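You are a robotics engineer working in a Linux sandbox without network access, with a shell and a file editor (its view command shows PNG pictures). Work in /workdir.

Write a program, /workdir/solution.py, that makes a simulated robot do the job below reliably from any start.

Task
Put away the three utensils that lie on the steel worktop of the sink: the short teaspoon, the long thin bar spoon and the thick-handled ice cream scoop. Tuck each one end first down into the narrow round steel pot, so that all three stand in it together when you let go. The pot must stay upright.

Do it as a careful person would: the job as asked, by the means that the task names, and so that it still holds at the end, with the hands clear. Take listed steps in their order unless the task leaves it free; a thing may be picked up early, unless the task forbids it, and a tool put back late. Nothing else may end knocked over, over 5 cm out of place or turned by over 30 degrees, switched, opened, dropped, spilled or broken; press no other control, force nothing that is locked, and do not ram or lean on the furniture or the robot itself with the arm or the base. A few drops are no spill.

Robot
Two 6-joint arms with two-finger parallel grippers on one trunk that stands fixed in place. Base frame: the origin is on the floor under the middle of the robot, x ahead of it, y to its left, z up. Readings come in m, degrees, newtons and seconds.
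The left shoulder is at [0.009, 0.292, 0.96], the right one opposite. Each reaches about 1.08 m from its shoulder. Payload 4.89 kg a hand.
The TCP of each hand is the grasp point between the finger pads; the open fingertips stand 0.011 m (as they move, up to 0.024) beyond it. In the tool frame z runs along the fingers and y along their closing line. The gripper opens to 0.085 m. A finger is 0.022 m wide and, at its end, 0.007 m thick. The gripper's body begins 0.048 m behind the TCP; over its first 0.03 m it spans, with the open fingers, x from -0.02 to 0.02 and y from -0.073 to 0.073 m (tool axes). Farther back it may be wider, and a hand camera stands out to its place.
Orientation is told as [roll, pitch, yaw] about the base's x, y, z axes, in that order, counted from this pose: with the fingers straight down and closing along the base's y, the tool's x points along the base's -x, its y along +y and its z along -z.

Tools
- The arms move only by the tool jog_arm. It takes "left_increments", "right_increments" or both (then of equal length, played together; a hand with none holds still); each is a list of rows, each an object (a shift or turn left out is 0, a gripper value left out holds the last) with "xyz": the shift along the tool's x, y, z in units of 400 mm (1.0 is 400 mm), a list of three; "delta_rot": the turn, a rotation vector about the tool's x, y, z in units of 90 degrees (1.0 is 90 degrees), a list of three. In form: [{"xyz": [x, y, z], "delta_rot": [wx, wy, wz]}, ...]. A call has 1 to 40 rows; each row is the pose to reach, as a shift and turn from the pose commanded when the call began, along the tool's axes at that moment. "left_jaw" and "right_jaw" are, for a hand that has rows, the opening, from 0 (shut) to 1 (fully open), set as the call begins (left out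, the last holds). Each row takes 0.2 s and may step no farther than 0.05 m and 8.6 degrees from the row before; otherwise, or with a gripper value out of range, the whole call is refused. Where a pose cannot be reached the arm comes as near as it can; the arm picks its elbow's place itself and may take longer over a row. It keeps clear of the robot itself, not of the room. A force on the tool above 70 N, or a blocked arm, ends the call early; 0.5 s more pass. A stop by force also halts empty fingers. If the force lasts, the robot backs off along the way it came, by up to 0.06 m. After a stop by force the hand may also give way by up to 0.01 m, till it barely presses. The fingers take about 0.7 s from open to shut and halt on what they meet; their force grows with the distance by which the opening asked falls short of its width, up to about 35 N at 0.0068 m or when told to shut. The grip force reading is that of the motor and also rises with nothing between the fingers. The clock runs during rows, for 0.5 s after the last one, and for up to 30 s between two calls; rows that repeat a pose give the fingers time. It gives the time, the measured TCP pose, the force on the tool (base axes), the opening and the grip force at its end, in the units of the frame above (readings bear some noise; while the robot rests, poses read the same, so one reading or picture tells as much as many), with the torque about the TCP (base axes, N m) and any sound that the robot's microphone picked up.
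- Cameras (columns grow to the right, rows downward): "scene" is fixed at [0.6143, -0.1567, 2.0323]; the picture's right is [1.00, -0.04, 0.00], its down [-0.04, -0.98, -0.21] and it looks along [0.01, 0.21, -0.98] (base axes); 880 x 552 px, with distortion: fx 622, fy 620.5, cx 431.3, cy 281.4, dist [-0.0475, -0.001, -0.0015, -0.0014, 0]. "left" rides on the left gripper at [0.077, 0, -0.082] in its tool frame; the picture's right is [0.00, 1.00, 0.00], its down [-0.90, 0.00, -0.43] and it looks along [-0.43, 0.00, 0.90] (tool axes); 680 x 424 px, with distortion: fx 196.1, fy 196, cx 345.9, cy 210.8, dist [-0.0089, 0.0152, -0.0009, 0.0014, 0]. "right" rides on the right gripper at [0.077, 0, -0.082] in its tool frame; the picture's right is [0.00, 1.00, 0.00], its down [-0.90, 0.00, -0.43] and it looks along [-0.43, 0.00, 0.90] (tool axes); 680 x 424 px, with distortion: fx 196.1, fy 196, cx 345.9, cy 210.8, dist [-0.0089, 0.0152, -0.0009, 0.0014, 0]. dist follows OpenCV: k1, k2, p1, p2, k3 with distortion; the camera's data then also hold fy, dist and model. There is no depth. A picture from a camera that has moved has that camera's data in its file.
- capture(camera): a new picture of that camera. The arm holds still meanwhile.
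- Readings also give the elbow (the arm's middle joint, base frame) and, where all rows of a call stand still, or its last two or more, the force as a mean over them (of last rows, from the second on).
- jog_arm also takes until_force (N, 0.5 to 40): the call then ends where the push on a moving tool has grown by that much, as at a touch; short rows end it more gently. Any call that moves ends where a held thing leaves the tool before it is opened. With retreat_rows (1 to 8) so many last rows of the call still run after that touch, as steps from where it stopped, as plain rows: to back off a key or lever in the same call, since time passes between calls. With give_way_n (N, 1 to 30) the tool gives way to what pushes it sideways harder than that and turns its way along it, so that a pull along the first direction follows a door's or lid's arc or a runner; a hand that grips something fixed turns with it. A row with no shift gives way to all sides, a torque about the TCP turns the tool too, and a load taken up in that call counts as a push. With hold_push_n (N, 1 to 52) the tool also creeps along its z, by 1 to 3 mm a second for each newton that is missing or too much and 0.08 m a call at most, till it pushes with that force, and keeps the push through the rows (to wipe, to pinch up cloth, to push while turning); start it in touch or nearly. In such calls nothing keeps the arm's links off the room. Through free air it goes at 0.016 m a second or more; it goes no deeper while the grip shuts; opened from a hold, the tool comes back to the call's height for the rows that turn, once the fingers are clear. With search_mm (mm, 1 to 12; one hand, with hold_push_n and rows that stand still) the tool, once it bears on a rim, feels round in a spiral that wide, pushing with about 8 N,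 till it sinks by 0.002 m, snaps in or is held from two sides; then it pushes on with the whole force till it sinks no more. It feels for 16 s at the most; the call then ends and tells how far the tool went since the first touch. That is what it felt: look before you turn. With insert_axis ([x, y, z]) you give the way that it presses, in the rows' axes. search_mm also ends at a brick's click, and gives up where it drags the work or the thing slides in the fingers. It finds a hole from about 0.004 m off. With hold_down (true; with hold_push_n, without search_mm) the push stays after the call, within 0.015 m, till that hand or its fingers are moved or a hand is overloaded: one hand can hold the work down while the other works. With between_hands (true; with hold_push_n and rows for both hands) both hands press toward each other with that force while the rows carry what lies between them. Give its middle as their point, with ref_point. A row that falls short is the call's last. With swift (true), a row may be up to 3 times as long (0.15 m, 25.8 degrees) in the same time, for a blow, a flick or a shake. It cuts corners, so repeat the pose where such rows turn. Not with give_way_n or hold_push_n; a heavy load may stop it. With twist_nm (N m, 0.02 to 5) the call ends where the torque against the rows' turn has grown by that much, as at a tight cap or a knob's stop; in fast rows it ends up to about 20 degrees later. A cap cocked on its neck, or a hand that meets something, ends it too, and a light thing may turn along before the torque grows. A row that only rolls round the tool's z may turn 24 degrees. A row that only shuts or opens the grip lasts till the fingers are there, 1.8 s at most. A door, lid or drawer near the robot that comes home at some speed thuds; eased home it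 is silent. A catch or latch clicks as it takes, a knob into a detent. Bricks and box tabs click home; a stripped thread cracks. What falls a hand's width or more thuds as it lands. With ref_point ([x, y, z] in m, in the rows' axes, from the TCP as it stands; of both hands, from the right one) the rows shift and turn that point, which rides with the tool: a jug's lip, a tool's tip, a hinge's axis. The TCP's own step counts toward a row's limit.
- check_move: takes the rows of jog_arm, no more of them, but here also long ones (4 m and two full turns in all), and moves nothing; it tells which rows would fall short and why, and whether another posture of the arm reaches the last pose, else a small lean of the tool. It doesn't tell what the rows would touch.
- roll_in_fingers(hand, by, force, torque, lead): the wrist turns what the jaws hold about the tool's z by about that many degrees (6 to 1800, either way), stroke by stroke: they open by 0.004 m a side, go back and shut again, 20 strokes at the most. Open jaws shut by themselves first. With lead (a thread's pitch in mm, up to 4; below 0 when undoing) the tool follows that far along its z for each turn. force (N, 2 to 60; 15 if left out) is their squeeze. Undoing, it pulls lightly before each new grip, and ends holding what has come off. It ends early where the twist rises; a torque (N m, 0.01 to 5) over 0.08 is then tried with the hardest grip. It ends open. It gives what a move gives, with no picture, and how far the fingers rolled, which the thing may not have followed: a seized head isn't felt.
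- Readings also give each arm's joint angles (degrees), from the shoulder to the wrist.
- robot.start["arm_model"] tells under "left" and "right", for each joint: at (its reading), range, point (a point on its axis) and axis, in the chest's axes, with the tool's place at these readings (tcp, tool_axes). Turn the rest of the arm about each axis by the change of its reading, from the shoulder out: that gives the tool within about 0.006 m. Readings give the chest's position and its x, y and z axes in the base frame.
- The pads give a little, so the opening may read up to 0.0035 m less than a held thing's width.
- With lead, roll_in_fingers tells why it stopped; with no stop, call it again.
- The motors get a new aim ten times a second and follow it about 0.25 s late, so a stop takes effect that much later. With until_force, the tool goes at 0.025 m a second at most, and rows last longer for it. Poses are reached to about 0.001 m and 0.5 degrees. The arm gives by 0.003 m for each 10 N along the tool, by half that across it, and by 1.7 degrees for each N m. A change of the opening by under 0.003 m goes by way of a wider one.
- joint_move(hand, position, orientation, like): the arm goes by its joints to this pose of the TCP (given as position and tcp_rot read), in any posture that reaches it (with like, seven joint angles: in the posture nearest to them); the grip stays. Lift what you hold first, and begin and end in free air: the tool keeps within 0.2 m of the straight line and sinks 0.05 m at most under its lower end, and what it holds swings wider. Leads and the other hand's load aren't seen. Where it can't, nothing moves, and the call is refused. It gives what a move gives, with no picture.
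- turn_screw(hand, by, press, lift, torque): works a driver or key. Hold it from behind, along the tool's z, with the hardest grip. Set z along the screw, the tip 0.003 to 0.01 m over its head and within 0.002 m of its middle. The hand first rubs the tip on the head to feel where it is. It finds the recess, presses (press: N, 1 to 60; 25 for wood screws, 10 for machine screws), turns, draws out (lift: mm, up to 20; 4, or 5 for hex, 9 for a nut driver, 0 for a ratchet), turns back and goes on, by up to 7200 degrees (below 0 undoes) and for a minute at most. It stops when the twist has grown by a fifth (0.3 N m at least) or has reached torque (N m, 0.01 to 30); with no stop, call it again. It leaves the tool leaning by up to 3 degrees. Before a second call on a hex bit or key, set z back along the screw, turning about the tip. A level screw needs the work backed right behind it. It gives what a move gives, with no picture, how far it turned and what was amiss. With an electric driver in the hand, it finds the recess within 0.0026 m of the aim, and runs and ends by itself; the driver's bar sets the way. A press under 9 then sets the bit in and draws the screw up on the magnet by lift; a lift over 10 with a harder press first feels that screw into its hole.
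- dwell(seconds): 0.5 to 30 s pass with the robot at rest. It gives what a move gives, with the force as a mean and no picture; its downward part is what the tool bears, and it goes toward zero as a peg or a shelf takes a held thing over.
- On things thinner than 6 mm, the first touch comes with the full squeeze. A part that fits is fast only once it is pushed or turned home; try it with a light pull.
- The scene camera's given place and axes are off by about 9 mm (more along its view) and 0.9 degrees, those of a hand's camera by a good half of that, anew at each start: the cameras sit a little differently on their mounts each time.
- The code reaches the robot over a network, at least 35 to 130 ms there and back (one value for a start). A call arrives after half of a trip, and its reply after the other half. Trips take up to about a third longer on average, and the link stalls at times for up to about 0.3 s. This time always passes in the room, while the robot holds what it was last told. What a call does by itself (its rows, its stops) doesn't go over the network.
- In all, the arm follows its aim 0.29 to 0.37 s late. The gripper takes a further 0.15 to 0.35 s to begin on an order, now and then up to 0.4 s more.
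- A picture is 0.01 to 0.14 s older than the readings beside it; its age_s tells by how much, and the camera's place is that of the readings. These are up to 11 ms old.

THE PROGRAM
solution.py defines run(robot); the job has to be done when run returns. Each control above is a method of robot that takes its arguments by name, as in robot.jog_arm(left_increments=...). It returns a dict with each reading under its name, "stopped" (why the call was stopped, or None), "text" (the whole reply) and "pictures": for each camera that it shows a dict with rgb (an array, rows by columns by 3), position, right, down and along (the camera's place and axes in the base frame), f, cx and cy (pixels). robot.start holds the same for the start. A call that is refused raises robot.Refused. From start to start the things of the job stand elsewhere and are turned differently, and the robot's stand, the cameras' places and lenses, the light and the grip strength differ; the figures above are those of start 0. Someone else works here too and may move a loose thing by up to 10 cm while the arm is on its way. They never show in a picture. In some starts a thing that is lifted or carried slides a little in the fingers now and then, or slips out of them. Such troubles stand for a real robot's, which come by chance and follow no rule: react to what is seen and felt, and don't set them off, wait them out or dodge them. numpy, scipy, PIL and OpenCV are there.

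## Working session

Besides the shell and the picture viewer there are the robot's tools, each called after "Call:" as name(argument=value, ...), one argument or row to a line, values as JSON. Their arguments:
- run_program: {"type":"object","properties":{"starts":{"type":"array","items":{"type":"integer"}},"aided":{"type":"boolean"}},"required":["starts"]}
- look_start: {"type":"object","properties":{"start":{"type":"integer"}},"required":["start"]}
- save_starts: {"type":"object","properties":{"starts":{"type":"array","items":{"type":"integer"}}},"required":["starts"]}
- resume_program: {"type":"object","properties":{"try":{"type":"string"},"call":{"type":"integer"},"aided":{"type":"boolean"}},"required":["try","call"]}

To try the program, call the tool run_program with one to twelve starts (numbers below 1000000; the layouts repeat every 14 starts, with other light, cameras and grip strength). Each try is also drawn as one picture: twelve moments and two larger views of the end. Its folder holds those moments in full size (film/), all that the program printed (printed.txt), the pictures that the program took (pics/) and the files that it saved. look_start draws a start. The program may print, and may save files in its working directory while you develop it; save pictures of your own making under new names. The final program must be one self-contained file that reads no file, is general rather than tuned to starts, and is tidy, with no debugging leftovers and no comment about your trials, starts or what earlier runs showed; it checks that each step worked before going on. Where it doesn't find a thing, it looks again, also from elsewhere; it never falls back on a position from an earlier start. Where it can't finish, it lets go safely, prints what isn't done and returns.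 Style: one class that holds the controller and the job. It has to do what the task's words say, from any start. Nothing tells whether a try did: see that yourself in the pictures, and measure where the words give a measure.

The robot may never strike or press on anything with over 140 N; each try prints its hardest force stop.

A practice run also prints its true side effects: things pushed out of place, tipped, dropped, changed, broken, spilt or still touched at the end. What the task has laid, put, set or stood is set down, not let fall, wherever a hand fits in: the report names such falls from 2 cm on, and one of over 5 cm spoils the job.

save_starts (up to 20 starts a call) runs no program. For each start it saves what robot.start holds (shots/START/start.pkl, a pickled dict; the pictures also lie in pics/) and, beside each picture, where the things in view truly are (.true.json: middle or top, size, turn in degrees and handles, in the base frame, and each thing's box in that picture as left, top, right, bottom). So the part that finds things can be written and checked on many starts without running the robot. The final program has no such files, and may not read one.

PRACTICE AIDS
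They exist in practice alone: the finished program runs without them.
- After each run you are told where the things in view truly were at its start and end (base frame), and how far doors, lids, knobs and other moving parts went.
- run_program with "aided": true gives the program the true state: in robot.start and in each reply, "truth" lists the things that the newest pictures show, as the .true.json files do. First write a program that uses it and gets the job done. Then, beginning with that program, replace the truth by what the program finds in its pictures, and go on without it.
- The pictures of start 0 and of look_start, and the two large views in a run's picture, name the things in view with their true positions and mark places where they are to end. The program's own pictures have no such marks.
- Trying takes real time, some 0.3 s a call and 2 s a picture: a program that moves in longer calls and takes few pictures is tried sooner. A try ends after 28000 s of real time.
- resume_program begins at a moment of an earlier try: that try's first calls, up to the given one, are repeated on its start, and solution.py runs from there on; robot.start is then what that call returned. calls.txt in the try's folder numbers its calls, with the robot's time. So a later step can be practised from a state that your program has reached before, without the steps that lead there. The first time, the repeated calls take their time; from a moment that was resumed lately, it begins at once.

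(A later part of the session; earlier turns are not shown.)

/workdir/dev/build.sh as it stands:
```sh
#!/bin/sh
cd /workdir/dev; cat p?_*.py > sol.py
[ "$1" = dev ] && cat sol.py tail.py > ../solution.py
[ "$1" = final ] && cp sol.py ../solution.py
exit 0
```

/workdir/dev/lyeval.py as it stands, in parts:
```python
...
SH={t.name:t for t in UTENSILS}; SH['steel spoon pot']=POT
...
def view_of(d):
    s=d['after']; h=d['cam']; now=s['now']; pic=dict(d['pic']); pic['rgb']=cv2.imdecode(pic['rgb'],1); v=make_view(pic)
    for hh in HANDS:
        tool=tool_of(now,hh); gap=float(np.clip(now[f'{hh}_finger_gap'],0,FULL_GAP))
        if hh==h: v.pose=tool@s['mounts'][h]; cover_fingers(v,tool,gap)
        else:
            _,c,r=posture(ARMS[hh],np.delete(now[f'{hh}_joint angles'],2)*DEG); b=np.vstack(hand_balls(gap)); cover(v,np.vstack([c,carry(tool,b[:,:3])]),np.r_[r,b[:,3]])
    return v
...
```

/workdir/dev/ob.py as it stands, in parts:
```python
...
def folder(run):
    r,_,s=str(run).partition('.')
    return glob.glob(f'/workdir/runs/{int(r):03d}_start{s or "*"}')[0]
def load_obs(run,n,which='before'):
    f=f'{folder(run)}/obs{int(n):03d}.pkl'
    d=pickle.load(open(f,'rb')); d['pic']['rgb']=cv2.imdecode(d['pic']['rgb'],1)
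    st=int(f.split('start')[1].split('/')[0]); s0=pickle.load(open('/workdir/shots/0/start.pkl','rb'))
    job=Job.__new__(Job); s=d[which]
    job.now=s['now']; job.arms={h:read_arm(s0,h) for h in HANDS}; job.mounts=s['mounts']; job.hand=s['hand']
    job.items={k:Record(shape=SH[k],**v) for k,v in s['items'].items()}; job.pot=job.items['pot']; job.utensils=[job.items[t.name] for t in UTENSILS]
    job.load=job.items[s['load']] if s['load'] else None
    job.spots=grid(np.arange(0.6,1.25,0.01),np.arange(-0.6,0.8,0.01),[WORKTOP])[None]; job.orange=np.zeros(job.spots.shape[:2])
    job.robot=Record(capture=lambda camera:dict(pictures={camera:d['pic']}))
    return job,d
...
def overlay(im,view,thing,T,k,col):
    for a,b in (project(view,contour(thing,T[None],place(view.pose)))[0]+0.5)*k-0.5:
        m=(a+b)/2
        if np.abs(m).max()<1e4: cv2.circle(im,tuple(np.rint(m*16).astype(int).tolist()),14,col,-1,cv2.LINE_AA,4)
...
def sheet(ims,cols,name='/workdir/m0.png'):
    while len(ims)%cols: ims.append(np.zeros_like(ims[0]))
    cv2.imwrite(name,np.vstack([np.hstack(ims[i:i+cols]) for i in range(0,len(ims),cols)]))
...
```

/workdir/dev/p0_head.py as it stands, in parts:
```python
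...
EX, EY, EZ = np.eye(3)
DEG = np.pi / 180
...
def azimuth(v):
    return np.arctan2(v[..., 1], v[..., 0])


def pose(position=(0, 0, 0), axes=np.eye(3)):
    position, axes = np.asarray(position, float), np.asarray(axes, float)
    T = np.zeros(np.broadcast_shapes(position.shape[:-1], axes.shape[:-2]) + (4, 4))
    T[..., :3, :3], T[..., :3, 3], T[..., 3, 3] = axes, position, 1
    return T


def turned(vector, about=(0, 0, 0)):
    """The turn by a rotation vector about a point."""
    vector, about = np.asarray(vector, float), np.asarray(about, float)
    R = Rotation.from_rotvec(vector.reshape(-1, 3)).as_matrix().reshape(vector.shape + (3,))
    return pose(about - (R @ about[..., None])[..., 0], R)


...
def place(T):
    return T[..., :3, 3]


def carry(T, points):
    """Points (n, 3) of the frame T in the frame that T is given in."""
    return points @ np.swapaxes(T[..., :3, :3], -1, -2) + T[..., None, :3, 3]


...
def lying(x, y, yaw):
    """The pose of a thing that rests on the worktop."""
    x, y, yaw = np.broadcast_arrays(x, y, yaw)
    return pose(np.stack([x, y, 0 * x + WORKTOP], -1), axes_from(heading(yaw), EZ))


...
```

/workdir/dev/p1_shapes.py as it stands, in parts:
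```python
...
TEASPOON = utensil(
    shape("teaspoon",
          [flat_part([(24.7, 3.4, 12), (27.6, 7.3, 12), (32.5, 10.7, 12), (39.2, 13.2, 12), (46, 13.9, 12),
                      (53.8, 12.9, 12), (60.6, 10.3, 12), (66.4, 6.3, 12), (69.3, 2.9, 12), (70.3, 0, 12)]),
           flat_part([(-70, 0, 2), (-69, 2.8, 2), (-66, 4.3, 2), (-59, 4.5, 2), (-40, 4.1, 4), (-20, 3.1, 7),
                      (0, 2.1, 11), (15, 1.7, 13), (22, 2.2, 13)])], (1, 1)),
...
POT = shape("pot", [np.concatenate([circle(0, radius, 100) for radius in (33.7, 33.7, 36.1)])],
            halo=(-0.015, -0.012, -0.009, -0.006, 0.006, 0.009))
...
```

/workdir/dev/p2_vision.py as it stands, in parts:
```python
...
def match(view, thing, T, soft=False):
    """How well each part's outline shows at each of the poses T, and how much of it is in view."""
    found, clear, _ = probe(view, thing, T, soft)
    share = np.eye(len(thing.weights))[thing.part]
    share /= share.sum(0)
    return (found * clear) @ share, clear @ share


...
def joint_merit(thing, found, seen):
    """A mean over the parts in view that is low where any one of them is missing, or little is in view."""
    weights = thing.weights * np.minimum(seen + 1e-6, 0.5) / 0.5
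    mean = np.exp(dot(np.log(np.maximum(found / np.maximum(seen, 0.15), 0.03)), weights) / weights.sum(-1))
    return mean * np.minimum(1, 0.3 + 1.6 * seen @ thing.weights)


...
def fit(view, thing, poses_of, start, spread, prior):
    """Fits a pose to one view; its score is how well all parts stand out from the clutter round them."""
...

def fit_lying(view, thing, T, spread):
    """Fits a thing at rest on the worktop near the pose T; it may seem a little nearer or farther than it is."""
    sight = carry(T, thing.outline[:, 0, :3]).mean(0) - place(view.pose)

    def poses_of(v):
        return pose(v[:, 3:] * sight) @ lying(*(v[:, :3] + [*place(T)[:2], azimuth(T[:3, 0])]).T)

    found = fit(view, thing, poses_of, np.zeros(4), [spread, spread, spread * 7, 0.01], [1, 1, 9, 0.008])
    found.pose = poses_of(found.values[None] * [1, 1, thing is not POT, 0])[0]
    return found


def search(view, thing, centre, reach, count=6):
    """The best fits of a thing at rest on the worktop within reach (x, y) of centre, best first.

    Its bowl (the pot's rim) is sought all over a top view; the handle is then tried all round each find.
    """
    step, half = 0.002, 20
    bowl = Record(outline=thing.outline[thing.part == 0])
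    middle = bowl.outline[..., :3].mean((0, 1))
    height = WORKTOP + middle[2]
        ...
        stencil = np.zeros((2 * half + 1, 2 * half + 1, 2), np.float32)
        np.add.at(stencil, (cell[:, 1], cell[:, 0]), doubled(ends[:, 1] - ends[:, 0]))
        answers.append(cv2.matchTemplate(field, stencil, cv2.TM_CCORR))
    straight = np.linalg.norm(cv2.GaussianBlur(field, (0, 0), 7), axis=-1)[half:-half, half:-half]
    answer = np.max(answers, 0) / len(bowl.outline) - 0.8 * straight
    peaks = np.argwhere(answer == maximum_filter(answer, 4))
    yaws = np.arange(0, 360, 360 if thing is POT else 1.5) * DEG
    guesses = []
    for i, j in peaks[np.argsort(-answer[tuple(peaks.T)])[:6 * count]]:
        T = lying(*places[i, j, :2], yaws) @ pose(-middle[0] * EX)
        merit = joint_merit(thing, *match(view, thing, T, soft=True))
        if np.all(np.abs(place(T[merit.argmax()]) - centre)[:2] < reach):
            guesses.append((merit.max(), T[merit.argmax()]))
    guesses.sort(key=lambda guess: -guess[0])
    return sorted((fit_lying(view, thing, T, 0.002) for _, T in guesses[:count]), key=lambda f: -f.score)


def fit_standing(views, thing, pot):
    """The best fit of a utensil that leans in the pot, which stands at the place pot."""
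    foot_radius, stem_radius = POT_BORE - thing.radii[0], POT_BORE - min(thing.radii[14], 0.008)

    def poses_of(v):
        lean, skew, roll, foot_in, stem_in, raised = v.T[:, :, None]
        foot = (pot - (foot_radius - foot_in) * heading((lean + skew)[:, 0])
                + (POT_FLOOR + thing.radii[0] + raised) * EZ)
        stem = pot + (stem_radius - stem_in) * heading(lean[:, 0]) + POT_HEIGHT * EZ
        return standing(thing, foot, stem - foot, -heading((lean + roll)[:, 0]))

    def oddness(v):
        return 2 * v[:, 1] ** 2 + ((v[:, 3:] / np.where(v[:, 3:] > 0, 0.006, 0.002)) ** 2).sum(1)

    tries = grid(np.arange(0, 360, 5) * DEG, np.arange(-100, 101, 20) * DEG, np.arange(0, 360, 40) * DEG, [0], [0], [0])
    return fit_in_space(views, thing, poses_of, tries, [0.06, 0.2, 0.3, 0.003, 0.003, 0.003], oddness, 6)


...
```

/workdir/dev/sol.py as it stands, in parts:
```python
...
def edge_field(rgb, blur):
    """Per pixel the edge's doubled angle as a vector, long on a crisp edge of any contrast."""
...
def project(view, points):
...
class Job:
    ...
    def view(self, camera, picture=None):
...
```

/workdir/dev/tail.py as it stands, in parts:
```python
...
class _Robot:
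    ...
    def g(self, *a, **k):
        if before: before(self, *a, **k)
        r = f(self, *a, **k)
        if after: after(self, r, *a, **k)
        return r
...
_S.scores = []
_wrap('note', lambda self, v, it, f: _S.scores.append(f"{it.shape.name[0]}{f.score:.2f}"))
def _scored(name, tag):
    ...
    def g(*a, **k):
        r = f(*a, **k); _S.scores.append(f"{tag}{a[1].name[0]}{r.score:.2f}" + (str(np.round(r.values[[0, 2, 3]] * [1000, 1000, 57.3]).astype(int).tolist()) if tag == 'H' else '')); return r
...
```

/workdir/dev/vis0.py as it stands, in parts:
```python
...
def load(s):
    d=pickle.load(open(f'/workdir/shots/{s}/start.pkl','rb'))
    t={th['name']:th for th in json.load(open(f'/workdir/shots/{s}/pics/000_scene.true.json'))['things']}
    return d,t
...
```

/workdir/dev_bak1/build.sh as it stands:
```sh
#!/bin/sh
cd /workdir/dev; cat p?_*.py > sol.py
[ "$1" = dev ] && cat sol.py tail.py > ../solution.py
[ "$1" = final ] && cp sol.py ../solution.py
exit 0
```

```bash
cd /workdir/dev; cat > lyshow.py <<'E'
from lyeval import *
from ob import overlay, sheet, folder
ims=[]
for a in sys.argv[1:]:
    run,n,k=a.split(':'); k=[x for x in SH if x[0]==k][0]; th=SH[k]
    d=pickle.load(open(f'{folder(run)}/obs{int(n):03d}.pkl','rb')); v=view_of(d); t=d['truth'][k]; T=lying(*t['centre'][:2],0 if th is POT else t['yaw']*DEG)
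    fs=search(v,th,place(T),(0.14,0.14)); f0=fit_lying(v,th,T,0.002)
    im=cv2.resize((255*(v.rgb[...,::-1]/255)**0.7*(0.6+0.4*v.clear[...,None])).astype(np.uint8),None,fx=2,fy=2,interpolation=cv2.INTER_CUBIC)
    overlay(im,v,th,f0.pose,2,(0,255,0))
    for f,c in zip(fs,((0,0,255),(255,0,255))): overlay(im,v,th,f.pose,2,c)
    im=cv2.resize(im,None,fx=0.55,fy=0.55,interpolation=cv2.INTER_AREA); cv2.putText(im,a+f' {f0.score:.2f} '+' '.join(f'{f.score:.2f}' for f in fs[:2]),(5,20),0,0.7,(255,255,255),2); ims.append(im)
sheet(ims,2)
E
python lyshow.py 5.2:14:b 6.8:25:t 6.8:14:s 6.6:1:t 6.8:8:t 6.0:18:i
```

```text
(no output)
```

View /workdir/m0.png

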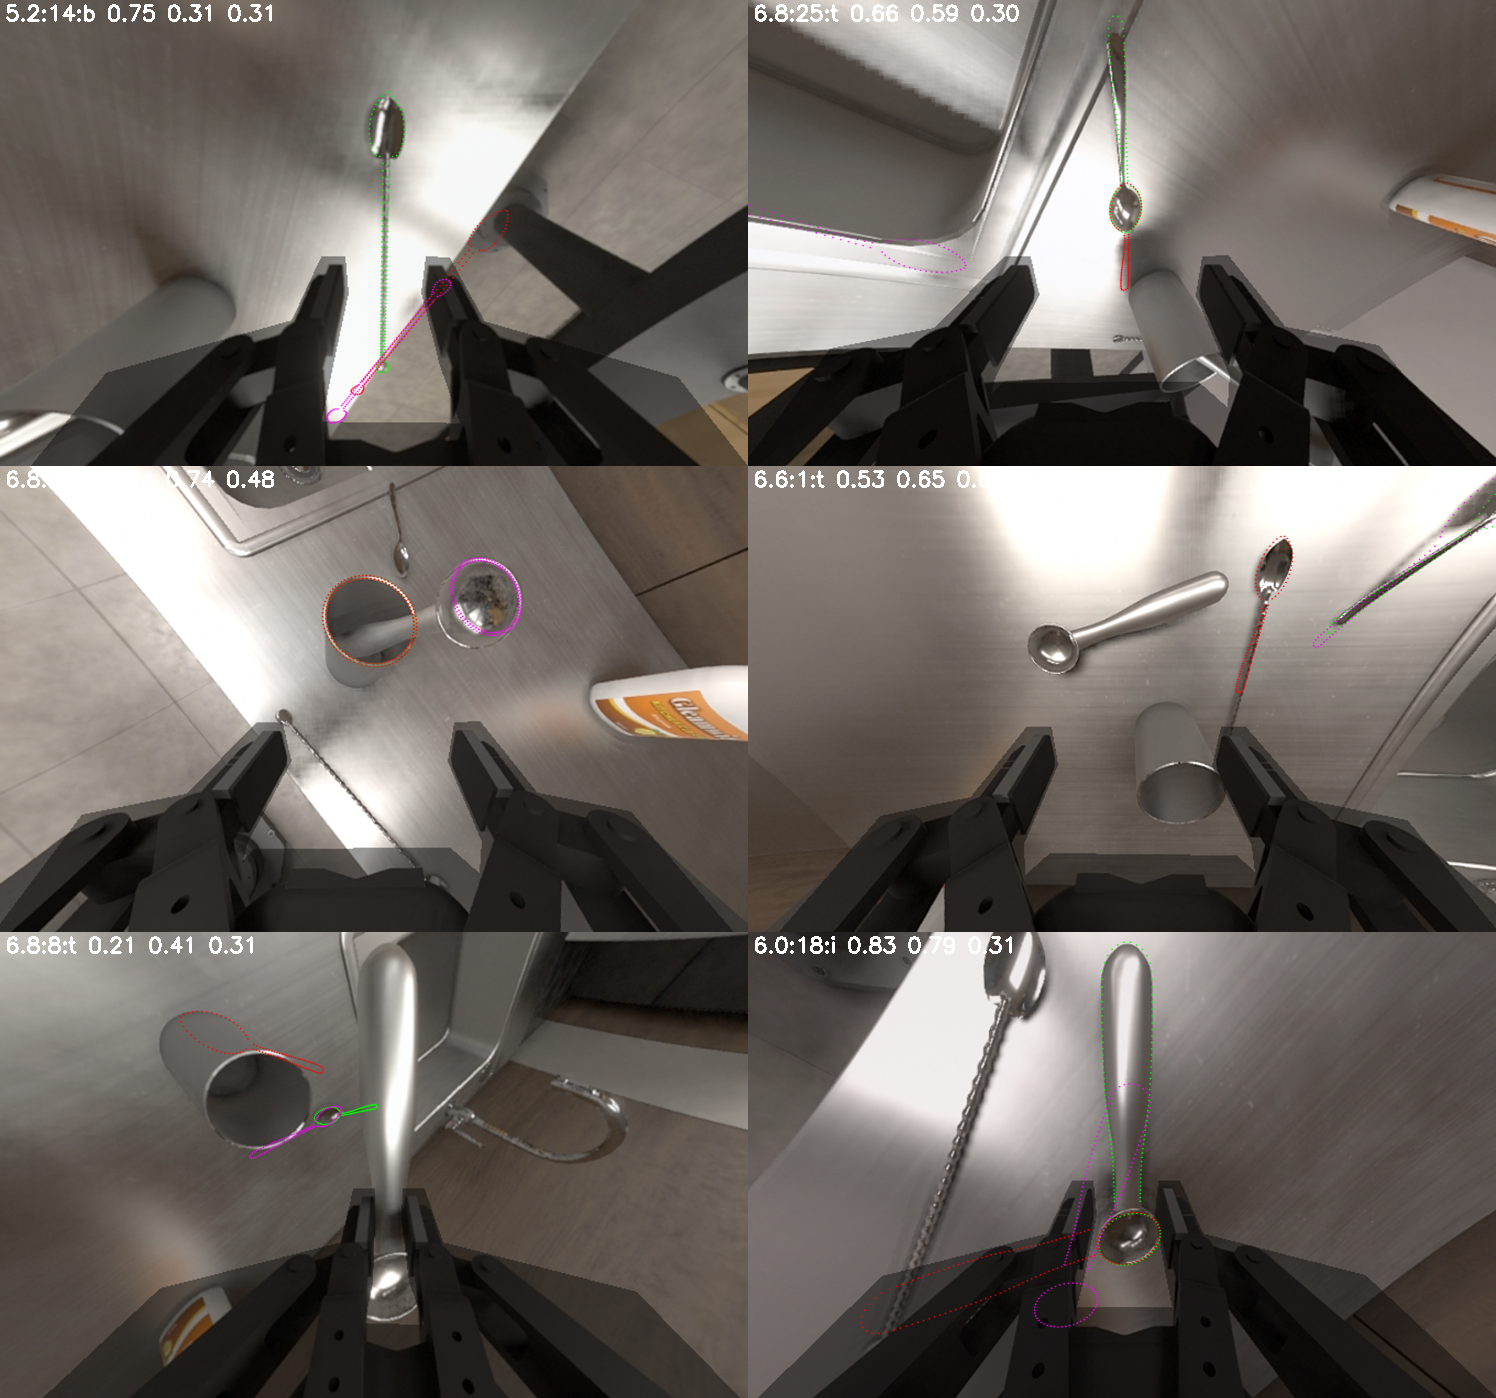

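```bash
cd /workdir/dev; python - <<'E'
import pickle,glob
for f in ['006_start8/obs022','006_start8/obs025','006_start8/obs030','006_start0/obs028','006_start8/obs016']:
    print(f,pickle.load(open(f'/workdir/runs/{f}.pkl','rb'))['truth'].get('teaspoon'))
E
python - <<'E'
s=open('/workdir/dev/p2_vision.py').read()
a=s.index('def fit_lying'); b=s.index('def search')
s=s[:a]+'''def fit_lying(view, thing, T, rest=np.eye(4)):
    """Fits a thing that rests this way on the worktop near the pose T; it may seem a little nearer or farther."""
    sight = carry(T, thing.outline[:, 0, :3]).mean(0) - place(view.pose)

    def poses_of(v):
        return pose(v[:, 3:] * sight) @ lying(*(v[:, :3] + [*place(T)[:2], azimuth(T[:3, 0])]).T) @ rest

    found = fit(view, thing, poses_of, np.zeros(4), [0.002, 0.002, 0.014, 0.01], [1, 1, 9, 0.008])
    found.pose = poses_of(found.values[None] * [1, 1, thing is not POT, 0])[0]
    return found


'''+s[b:]
a=s.index("    for i, j in peaks[np.argsort"); b=s.index('def fit_standing')
s=s[:a]+'''    for i, j in peaks[np.argsort(-answer[tuple(peaks.T)])[:15 * count]]:
        T = lying(*places[i, j, :2], yaws) @ pose(-middle[0] * EX)
        merit = joint_merit(thing, *match(view, thing, T, soft=True))
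        for k in (merit.argmax(), (merit * (np.cos(yaws - yaws[merit.argmax()]) < 0.9)).argmax())[:len(yaws)]:
            if np.all(np.abs(place(T[k]) - centre)[:2] < reach):
                guesses.append((merit[k], T[k]))
    guesses.sort(key=lambda guess: -guess[0])
    return sorted((fit_lying(view, thing, T) for _, T in guesses[:count]), key=lambda found: -found.score)


'''+s[b:]
s=s.replace("np.minimum(1, 0.3 + 1.6 * seen @ thing.weights)","np.minimum(1, 0.15 + 1.2 * seen @ thing.weights)")
open('/workdir/dev/p2_vision.py','w').write(s)
for f in('lyeval.py','lyshow.py'):
    s=open('/workdir/dev/'+f).read().replace(',T,0.002)',',T)'); open('/workdir/dev/'+f,'w').write(s)
E
./build.sh none; time python lyeval.py 005 006
```

```text
006_start8/obs022 {'name': 'teaspoon', 'centre': [0.885, 0.397, 0.918], 'size': [0.14, 0.029, 0.014], 'yaw': -142.0, 'tilt': 176, 'foot_top_z': [0.907, 0.929], 'handles': [[0.9, 0.408, 0.919]]}
006_start8/obs025 {'name': 'teaspoon', 'centre': [0.885, 0.397, 0.918], 'size': [0.14, 0.029, 0.014], 'yaw': -142.0, 'tilt': 176, 'foot_top_z': [0.907, 0.929], 'handles': [[0.9, 0.408, 0.919]]}
006_start8/obs030 {'name': 'teaspoon', 'centre': [0.885, 0.397, 0.918], 'size': [0.14, 0.029, 0.014], 'yaw': -142.0, 'tilt': 176, 'foot_top_z': [0.907, 0.929], 'handles': [[0.9, 0.408, 0.919]]}
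006_start0/obs028 {'name': 'teaspoon', 'centre': [0.761, -0.149, 0.92], 'size': [0.14, 0.029, 0.014], 'yaw': -4.0, 'tilt': 175, 'foot_top_z': [0.907, 0.933], 'handles': [[0.741, -0.148, 0.922]]}
006_start8/obs016 {'name': 'teaspoon', 'centre': [0.916, 0.379, 0.918], 'size': [0.14, 0.029, 0.014], 'yaw': -124.0, 'tilt': 13, 'foot_top_z': [0.906, 0.931], 'handles': [[0.927, 0.395, 0.919]]}
ice cream scoop 27
   true [0.23 0.64 0.72 0.76 0.83 0.87 0.88]
   found [0.54 0.6  0.69 0.75 0.81 0.87 0.88]
   bad [0.14 0.24 0.37 0.44 0.47 0.55 0.58]
   near [0.   0.   0.   0.22 0.28 0.44 0.55]
   err [1.7 2.2 5.8 6.2]
       005_start2/obs000 tilt 0.00 seen 0.54 dist 0.47 true 0.23 found 0.59 bad 0.23 near 0.22 err 6
       006_start0/obs000 tilt 0.00 seen 1.00 dist 0.30 true 0.75 found 0.75 bad 0.58 near 0.14 err 2
       006_start0/obs018 tilt 1.00 seen 0.93 dist 0.15 true 0.83 found 0.82 bad 0.56 near 0.26 err 2
bar spoon 68
   true [0.39 0.44 0.6  0.66 0.78 0.81 0.92]
   found [0.   0.   0.53 0.63 0.78 0.81 0.87]
   bad [0.   0.   0.25 0.3  0.33 0.44 0.58]
   near [0.   0.   0.   0.27 0.34 0.43 0.49]
   err [3.  4.3 8.  8.6]
       005_start2/obs005 tilt 1.00 seen 0.46 dist 0.32 true 0.43 found 0.00 bad 0.18 near 0.44 err 8
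       005_start2/obs026 tilt 0.00 seen 0.76 dist 0.17 true 0.44 found 0.41 bad 0.26 near 0.00 err 4
       005_start2/obs032 tilt 0.00 seen 0.78 dist 0.17 true 0.43 found 0.43 bad 0.28 near 0.23 err 8
       006_start0/obs012 tilt 0.00 seen 0.64 dist 0.42 true 0.92 found 0.00 bad 0.33 near 0.37 err 1
       006_start0/obs027 tilt 0.00 seen 0.52 dist 0.29 true 0.65 found 0.00 bad 0.25 near 0.35 err 2
       006_start0/obs028 tilt 6.00 seen 0.78 dist 0.20 true 0.70 found 0.00 bad 0.47 near 0.48 err 2
       006_start3/obs001 tilt 0.00 seen 0.84 dist 0.25 true 0.70 found 0.70 bad 0.58 near 0.00 err 2
       006_start6/obs000 tilt 0.00 seen 0.51 dist 0.27 true 0.67 found 0.00 bad 0.21 near 0.49 err 2
       006_start6/obs001 tilt 0.00 seen 0.70 dist 0.27 true 0.64 found 0.58 bad 0.58 near 0.00 err 2
       006_start6/obs007 tilt 0.00 seen 0.50 dist 0.29 true 0.63 found 0.00 bad 0.34 near 0.44 err 2
       006_start6/obs014 tilt 0.00 seen 0.46 dist 0.27 true 0.42 found 0.00 bad 0.32 near 0.34 err 8
       006_start6/obs016 tilt 0.00 seen 1.00 dist 0.26 true 0.39 found 0.39 bad 0.31 near 0.28 err 1
       006_start8/obs014 tilt 0.00 seen 0.53 dist 0.27 true 0.70 found 0.00 bad 0.29 near 0.35 err 2
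teaspoon 45
   true [0.37 0.41 0.55 0.62 0.72 0.93 0.94]
   found [0.   0.   0.55 0.62 0.72 0.93 0.94]
   bad [0.   0.03 0.29 0.36 0.4  0.51 0.58]
   near [0.   0.   0.   0.   0.3  0.41 0.64]
   err [ 2.9  4.5  7.7 14.5]
       006_start3/obs001 tilt 0.00 seen 0.46 dist 0.48 true 0.37 found 0.00 bad 0.41 near 0.39 err 14
       006_start6/obs001 tilt 0.00 seen 0.50 dist 0.33 true 0.47 found 0.00 bad 0.28 near 0.64 err 9
       006_start8/obs004 tilt 13.00 seen 0.84 dist 0.37 true 0.39 found 0.00 bad 0.40 near 0.00 err 7
       006_start8/obs008 tilt 13.00 seen 0.71 dist 0.37 true 0.40 found 0.00 bad 0.46 near 0.00 err 5
       006_start8/obs015 tilt 13.00 seen 0.87 dist 0.24 true 0.50 found 0.00 bad 0.38 near 0.00 err 5
       006_start8/obs016 tilt 13.00 seen 0.70 dist 0.22 true 0.45 found 0.00 bad 0.36 near 0.00 err 5
       006_start8/obs025 tilt 176.00 seen 1.00 dist 0.17 true 0.66 found 0.66 bad 0.58 near 0.00 err 7
       006_start8/obs028 tilt 176.00 seen 1.00 dist 0.17 true 0.67 found 0.71 bad 0.58 near 0.00 err 7
steel spoon pot 65
   true [0.4  0.51 0.62 0.74 0.86 0.9  0.94]
   found [0.   0.48 0.63 0.74 0.86 0.9  0.94]
   bad [0.13 0.17 0.23 0.26 0.3  0.42 0.63]
   near [0.   0.   0.   0.   0.13 0.25 0.33]
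   err [1.6 2.2 4.5 7.6]
       005_start2/obs024 tilt 0.00 seen 1.00 dist 0.40 true 0.40 found 0.39 bad 0.29 near 0.00 err 2
       006_start6/obs026 tilt 0.00 seen 0.51 dist 0.20 true 0.56 found 0.00 bad 0.25 near 0.00 err 2
       006_start8/obs014 tilt 0.00 seen 0.78 dist 0.27 true 0.85 found 0.85 bad 0.63 near 0.00 err 2
       006_start8/obs025 tilt 0.00 seen 0.46 dist 0.29 true 0.43 found 0.44 bad 0.30 near 0.33 err 3
real	1m45.006s
user	3m17.616s
sys	0m0.857s
```

```bash
cd /workdir/dev; cat > lyparts.py <<'E'
from lyeval import *
from ob import overlay, sheet, folder
import sol
np.set_printoptions(precision=2,suppress=True)
ims=[]
for a in sys.argv[1:]:
    run,n,k=a.split(':'); k=[x for x in SH if x[0]==k][0]; th=SH[k]
    d=pickle.load(open(f'{folder(run)}/obs{int(n):03d}.pkl','rb')); v=view_of(d); t=d['truth'][k]; T=lying(*t['centre'][:2],0 if th is POT else t['yaw']*DEG)
    for blur in (0.8,1.2,1.6):
        v.edges=edge_field(v.rgb,blur); f0=fit_lying(v,th,T)
        P=pose(f0.values[3]*(carry(T,th.outline[:,0,:3]).mean(0)-place(v.pose)))@f0.pose
        f,s=match(v,th,P[None]); c,ar=match(v,th.halo,P[None]); print(a,blur,round(f0.score,2),(f/np.maximum(s,.1))[0],s[0],(c/np.maximum(ar,.3))[0])
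    half=0.16; x,y=np.meshgrid(np.arange(-half,half,0.0002),np.arange(-0.02,0.02,0.0002)); px=project(v,carry(P,np.dstack([x,y,0*x+0.004]).reshape(-1,3))).reshape(x.shape+(2,))
    ims.append(cv2.remap(v.rgb,px.astype(np.float32),None,cv2.INTER_CUBIC)[...,::-1])
sheet(ims,1)
E
python lyparts.py 5.2:26:b 5.2:32:b 6.6:16:b 6.6:18:b 6.6:14:b
```

```text
5.2:26:b 0.8 0.44 [0.66 0.43 0.  ] [1.   0.86 0.  ] [0.07 0.08 0.  ]
5.2:26:b 1.2 0.5 [0.69 0.51 0.  ] [1.   0.86 0.  ] [0.06 0.09 0.  ]
5.2:26:b 1.6 0.54 [0.69 0.58 0.  ] [1.   0.86 0.  ] [0.05 0.09 0.  ]
5.2:32:b 0.8 0.43 [0.68 0.39 0.  ] [1.   0.89 0.  ] [0.07 0.06 0.  ]
5.2:32:b 1.2 0.48 [0.71 0.46 0.  ] [1.   0.89 0.  ] [0.08 0.08 0.  ]
5.2:32:b 1.6 0.54 [0.71 0.56 0.  ] [1.   0.89 0.  ] [0.07 0.08 0.  ]
6.6:16:b 0.8 0.39 [0.57 0.48 0.83] [1. 1. 1.] [0.35 0.02 0.02]
6.6:16:b 1.2 0.44 [0.62 0.54 0.97] [1. 1. 1.] [0.37 0.04 0.01]
6.6:16:b 1.6 0.46 [0.64 0.6  1.07] [1. 1. 1.] [0.38 0.05 0.02]
6.6:18:b 0.8 0.68 [0.87 0.56 0.  ] [1.   0.96 0.  ] [-0.05 -0.01  0.02]
6.6:18:b 1.2 0.78 [0.97 0.68 0.  ] [1.   0.97 0.  ] [-0.05  0.01  0.03]
6.6:18:b 1.6 0.81 [1.02 0.73 0.  ] [1.   0.96 0.  ] [-0.04  0.04  0.03]
6.6:14:b 0.8 0.46 [0.   0.55 0.71] [0.   0.79 1.  ] [ 0.   -0.07  0.04]
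6.6:14:b 1.2 0.49 [0.   0.58 0.78] [0.   0.79 1.  ] [ 0.   -0.06  0.04]
6.6:14:b 1.6 0.56 [0.   0.68 0.83] [0.   0.79 1.  ] [ 0.   -0.03  0.05]
```

View /workdir/m0.png

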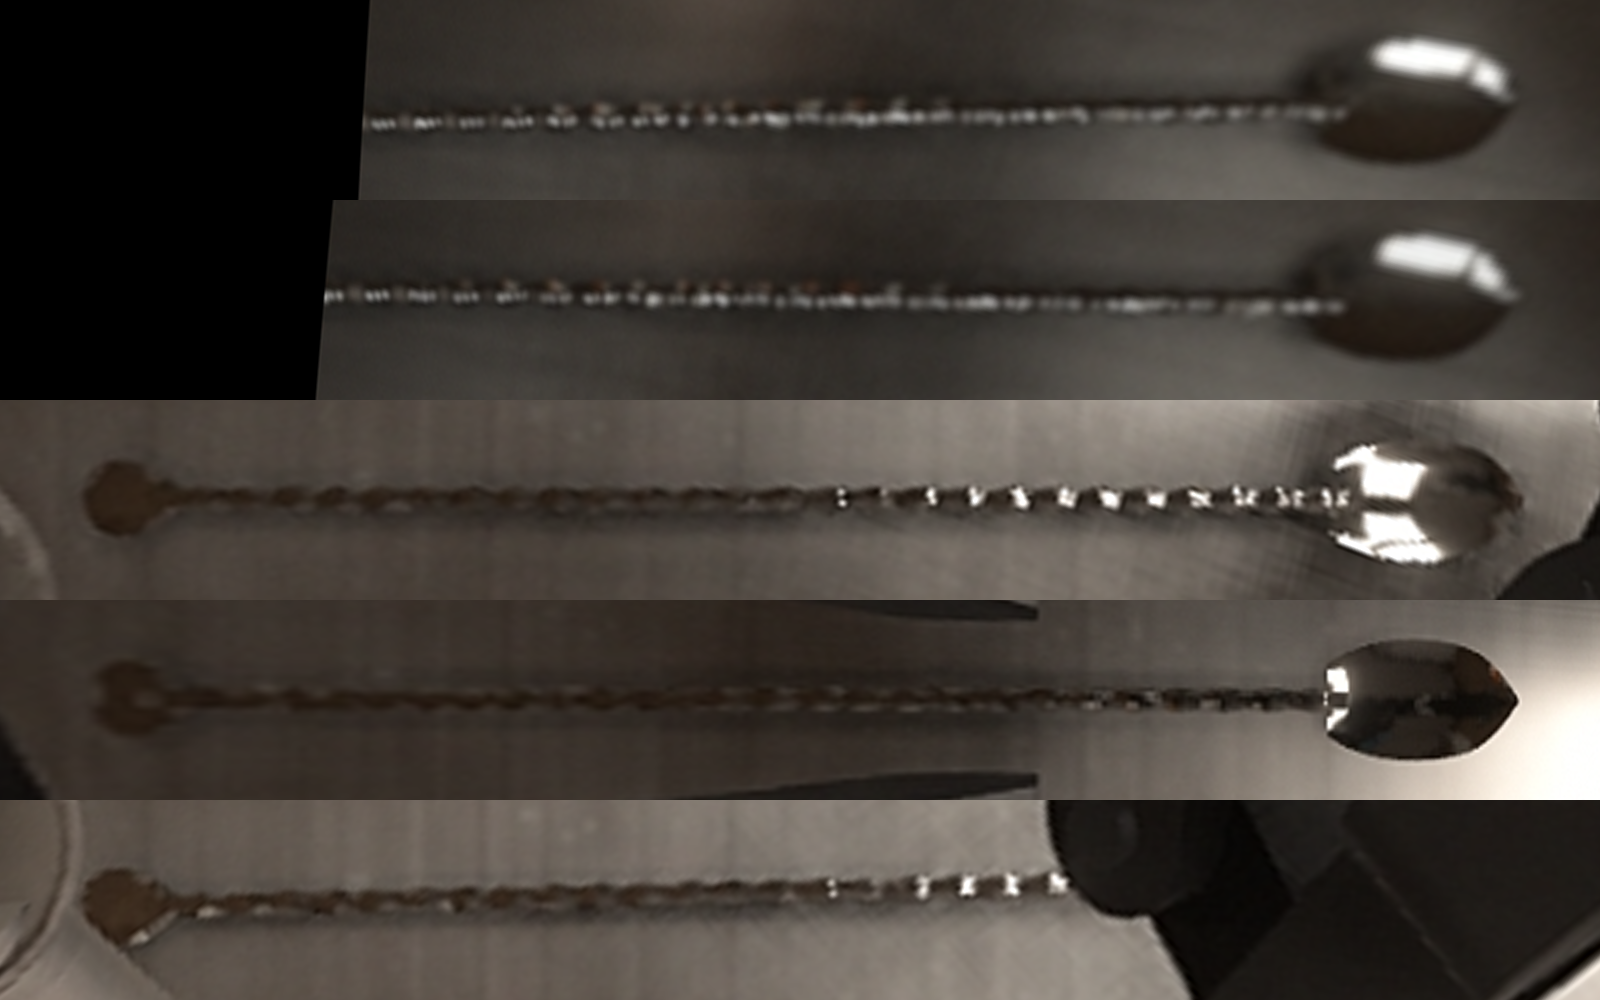

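```bash
cd /workdir/dev; cat > lyflip.py <<'E'
from lyeval import *
OV=pose(0.009*EZ)@turned(4.5*DEG*EY)@turned(np.pi*EX)@pose(-0.007*EZ)
for f in sorted(glob.glob('/workdir/runs/00[56]*/obs*.pkl')):
    d=pickle.load(open(f,'rb')); t=d['truth'].get('teaspoon')
    if not t or d['after']['load']=='teaspoon' or not 0.9<t['centre'][2]<0.925: continue
    v=view_of(d); T=lying(*t['centre'][:2],t['yaw']*DEG); dist=np.linalg.norm(place(T)-place(v.pose))
    if match(v,TEASPOON,T[None])[1].mean()<0.6 or dist>0.4: continue
    a,b=fit_lying(v,TEASPOON,T),fit_lying(v,TEASPOON,T,OV)
    e=lambda g:(carry(np.linalg.inv(T),carry(g.pose,np.array([[0,0,.007]])))[0,:2]*1000).round().tolist()
    print(f[14:-4],t['tilt'],f'dist {dist:.2f} up {a.score:.2f} {e(a)} over {b.score:.2f} {e(b)}  diff {b.score-a.score:+.2f}')
E
python lyflip.py
```

```text
005_start2/obs000 0 dist 0.29 up 0.60 [-0.0, -6.0] over 0.38 [6.0, -3.0]  diff -0.23
005_start2/obs007 0 dist 0.32 up 0.64 [2.0, -1.0] over 0.28 [-4.0, -6.0]  diff -0.36
005_start2/obs008 0 dist 0.20 up 0.63 [2.0, -1.0] over 0.44 [6.0, 1.0]  diff -0.20
005_start2/obs009 0 dist 0.16 up 0.64 [1.0, -0.0] over 0.44 [6.0, 1.0]  diff -0.20
006_start0/obs023 0 dist 0.19 up 0.94 [-0.0, 1.0] over 0.47 [-3.0, 1.0]  diff -0.47
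006_start0/obs024 0 dist 0.19 up 0.89 [1.0, -1.0] over 0.63 [7.0, -1.0]  diff -0.25
006_start0/obs025 0 dist 0.15 up 0.89 [1.0, -1.0] over 0.55 [8.0, -0.0]  diff -0.33
006_start0/obs028 175 dist 0.18 up 0.61 [-2.0, -1.0] over 0.56 [-3.0, -1.0]  diff -0.05
006_start3/obs005 0 dist 0.39 up 0.71 [1.0, -1.0] over 0.13 [6.0, 0.0]  diff -0.57
006_start3/obs007 0 dist 0.15 up 0.57 [1.0, -1.0] over 0.26 [1.0, -1.0]  diff -0.30
006_start3/obs008 0 dist 0.11 up 0.58 [-1.0, -1.0] over 0.24 [1.0, 0.0]  diff -0.34
006_start3/obs010 5 dist 0.18 up 0.85 [2.0, 1.0] over 0.58 [4.0, 1.0]  diff -0.28
006_start3/obs011 5 dist 0.15 up 0.80 [2.0, 1.0] over 0.47 [4.0, 1.0]  diff -0.32
006_start6/obs009 0 dist 0.39 up 0.92 [-2.0, -0.0] over 0.37 [7.0, -3.0]  diff -0.56
006_start6/obs010 0 dist 0.24 up 0.93 [-1.0, 1.0] over 0.41 [11.0, -3.0]  diff -0.52
006_start6/obs011 0 dist 0.18 up 0.94 [0.0, -0.0] over 0.66 [5.0, -0.0]  diff -0.28
006_start6/obs012 0 dist 0.15 up 0.87 [0.0, -0.0] over 0.60 [8.0, 0.0]  diff -0.27
006_start8/obs000 13 dist 0.34 up 0.57 [0.0, 3.0] over 0.28 [-4.0, 5.0]  diff -0.30
006_start8/obs004 13 dist 0.37 up 0.32 [6.0, 4.0] over 0.11 [-7.0, 8.0]  diff -0.21
006_start8/obs005 13 dist 0.34 up 0.09 [4.0, -3.0] over 0.08 [-0.0, -1.0]  diff -0.01
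006_start8/obs007 13 dist 0.34 up 0.33 [-3.0, 3.0] over 0.21 [-4.0, 4.0]  diff -0.12
006_start8/obs008 13 dist 0.37 up 0.21 [5.0, 4.0] over 0.10 [-3.0, 9.0]  diff -0.11
006_start8/obs009 13 dist 0.32 up 0.53 [7.0, 3.0] over 0.45 [-7.0, 2.0]  diff -0.08
006_start8/obs012 13 dist 0.34 up 0.06 [2.0, -0.0] over 0.05 [-8.0, -3.0]  diff -0.01
006_start8/obs014 13 dist 0.37 up 0.61 [4.0, 1.0] over 0.30 [-5.0, 4.0]  diff -0.31
006_start8/obs015 13 dist 0.24 up 0.50 [-1.0, -2.0] over 0.23 [2.0, 0.0]  diff -0.27
006_start8/obs016 13 dist 0.22 up 0.45 [0.0, -4.0] over 0.28 [8.0, 4.0]  diff -0.17
006_start8/obs019 13 dist 0.17 up 0.48 [-2.0, 3.0] over 0.40 [5.0, 2.0]  diff -0.08
006_start8/obs020 13 dist 0.18 up 0.70 [0.0, 1.0] over 0.43 [4.0, 0.0]  diff -0.27
006_start8/obs021 13 dist 0.14 up 0.62 [1.0, 0.0] over 0.39 [2.0, 2.0]  diff -0.23
006_start8/obs022 176 dist 0.17 up 0.78 [-3.0, 1.0] over 0.87 [3.0, 1.0]  diff +0.08
006_start8/obs023 176 dist 0.18 up 0.54 [-1.0, 0.0] over 0.48 [3.0, -0.0]  diff -0.05
006_start8/obs024 176 dist 0.14 up 0.56 [-2.0, 0.0] over 0.53 [4.0, 0.0]  diff -0.03
006_start8/obs025 176 dist 0.17 up 0.66 [-5.0, 1.0] over 0.80 [3.0, -0.0]  diff +0.14
006_start8/obs026 176 dist 0.18 up 0.55 [-3.0, -0.0] over 0.51 [3.0, -0.0]  diff -0.04
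006_start8/obs027 176 dist 0.14 up 0.56 [-2.0, 0.0] over 0.51 [2.0, 0.0]  diff -0.06
006_start8/obs028 176 dist 0.17 up 0.67 [-5.0, 1.0] over 0.81 [3.0, -0.0]  diff +0.14
006_start8/obs029 176 dist 0.18 up 0.53 [-3.0, -0.0] over 0.49 [3.0, -0.0]  diff -0.04
006_start8/obs030 176 dist 0.14 up 0.55 [-3.0, 0.0] over 0.54 [4.0, 0.0]  diff -0.01
006_start8/obs031 176 dist 0.17 up 0.78 [-2.0, 0.0] over 0.69 [3.0, -0.0]  diff -0.09
006_start8/obs032 176 dist 0.18 up 0.50 [-3.0, 0.0] over 0.46 [3.0, 0.0]  diff -0.04
006_start8/obs033 176 dist 0.14 up 0.62 [-2.0, 0.0] over 0.52 [2.0, 0.0]  diff -0.10
```

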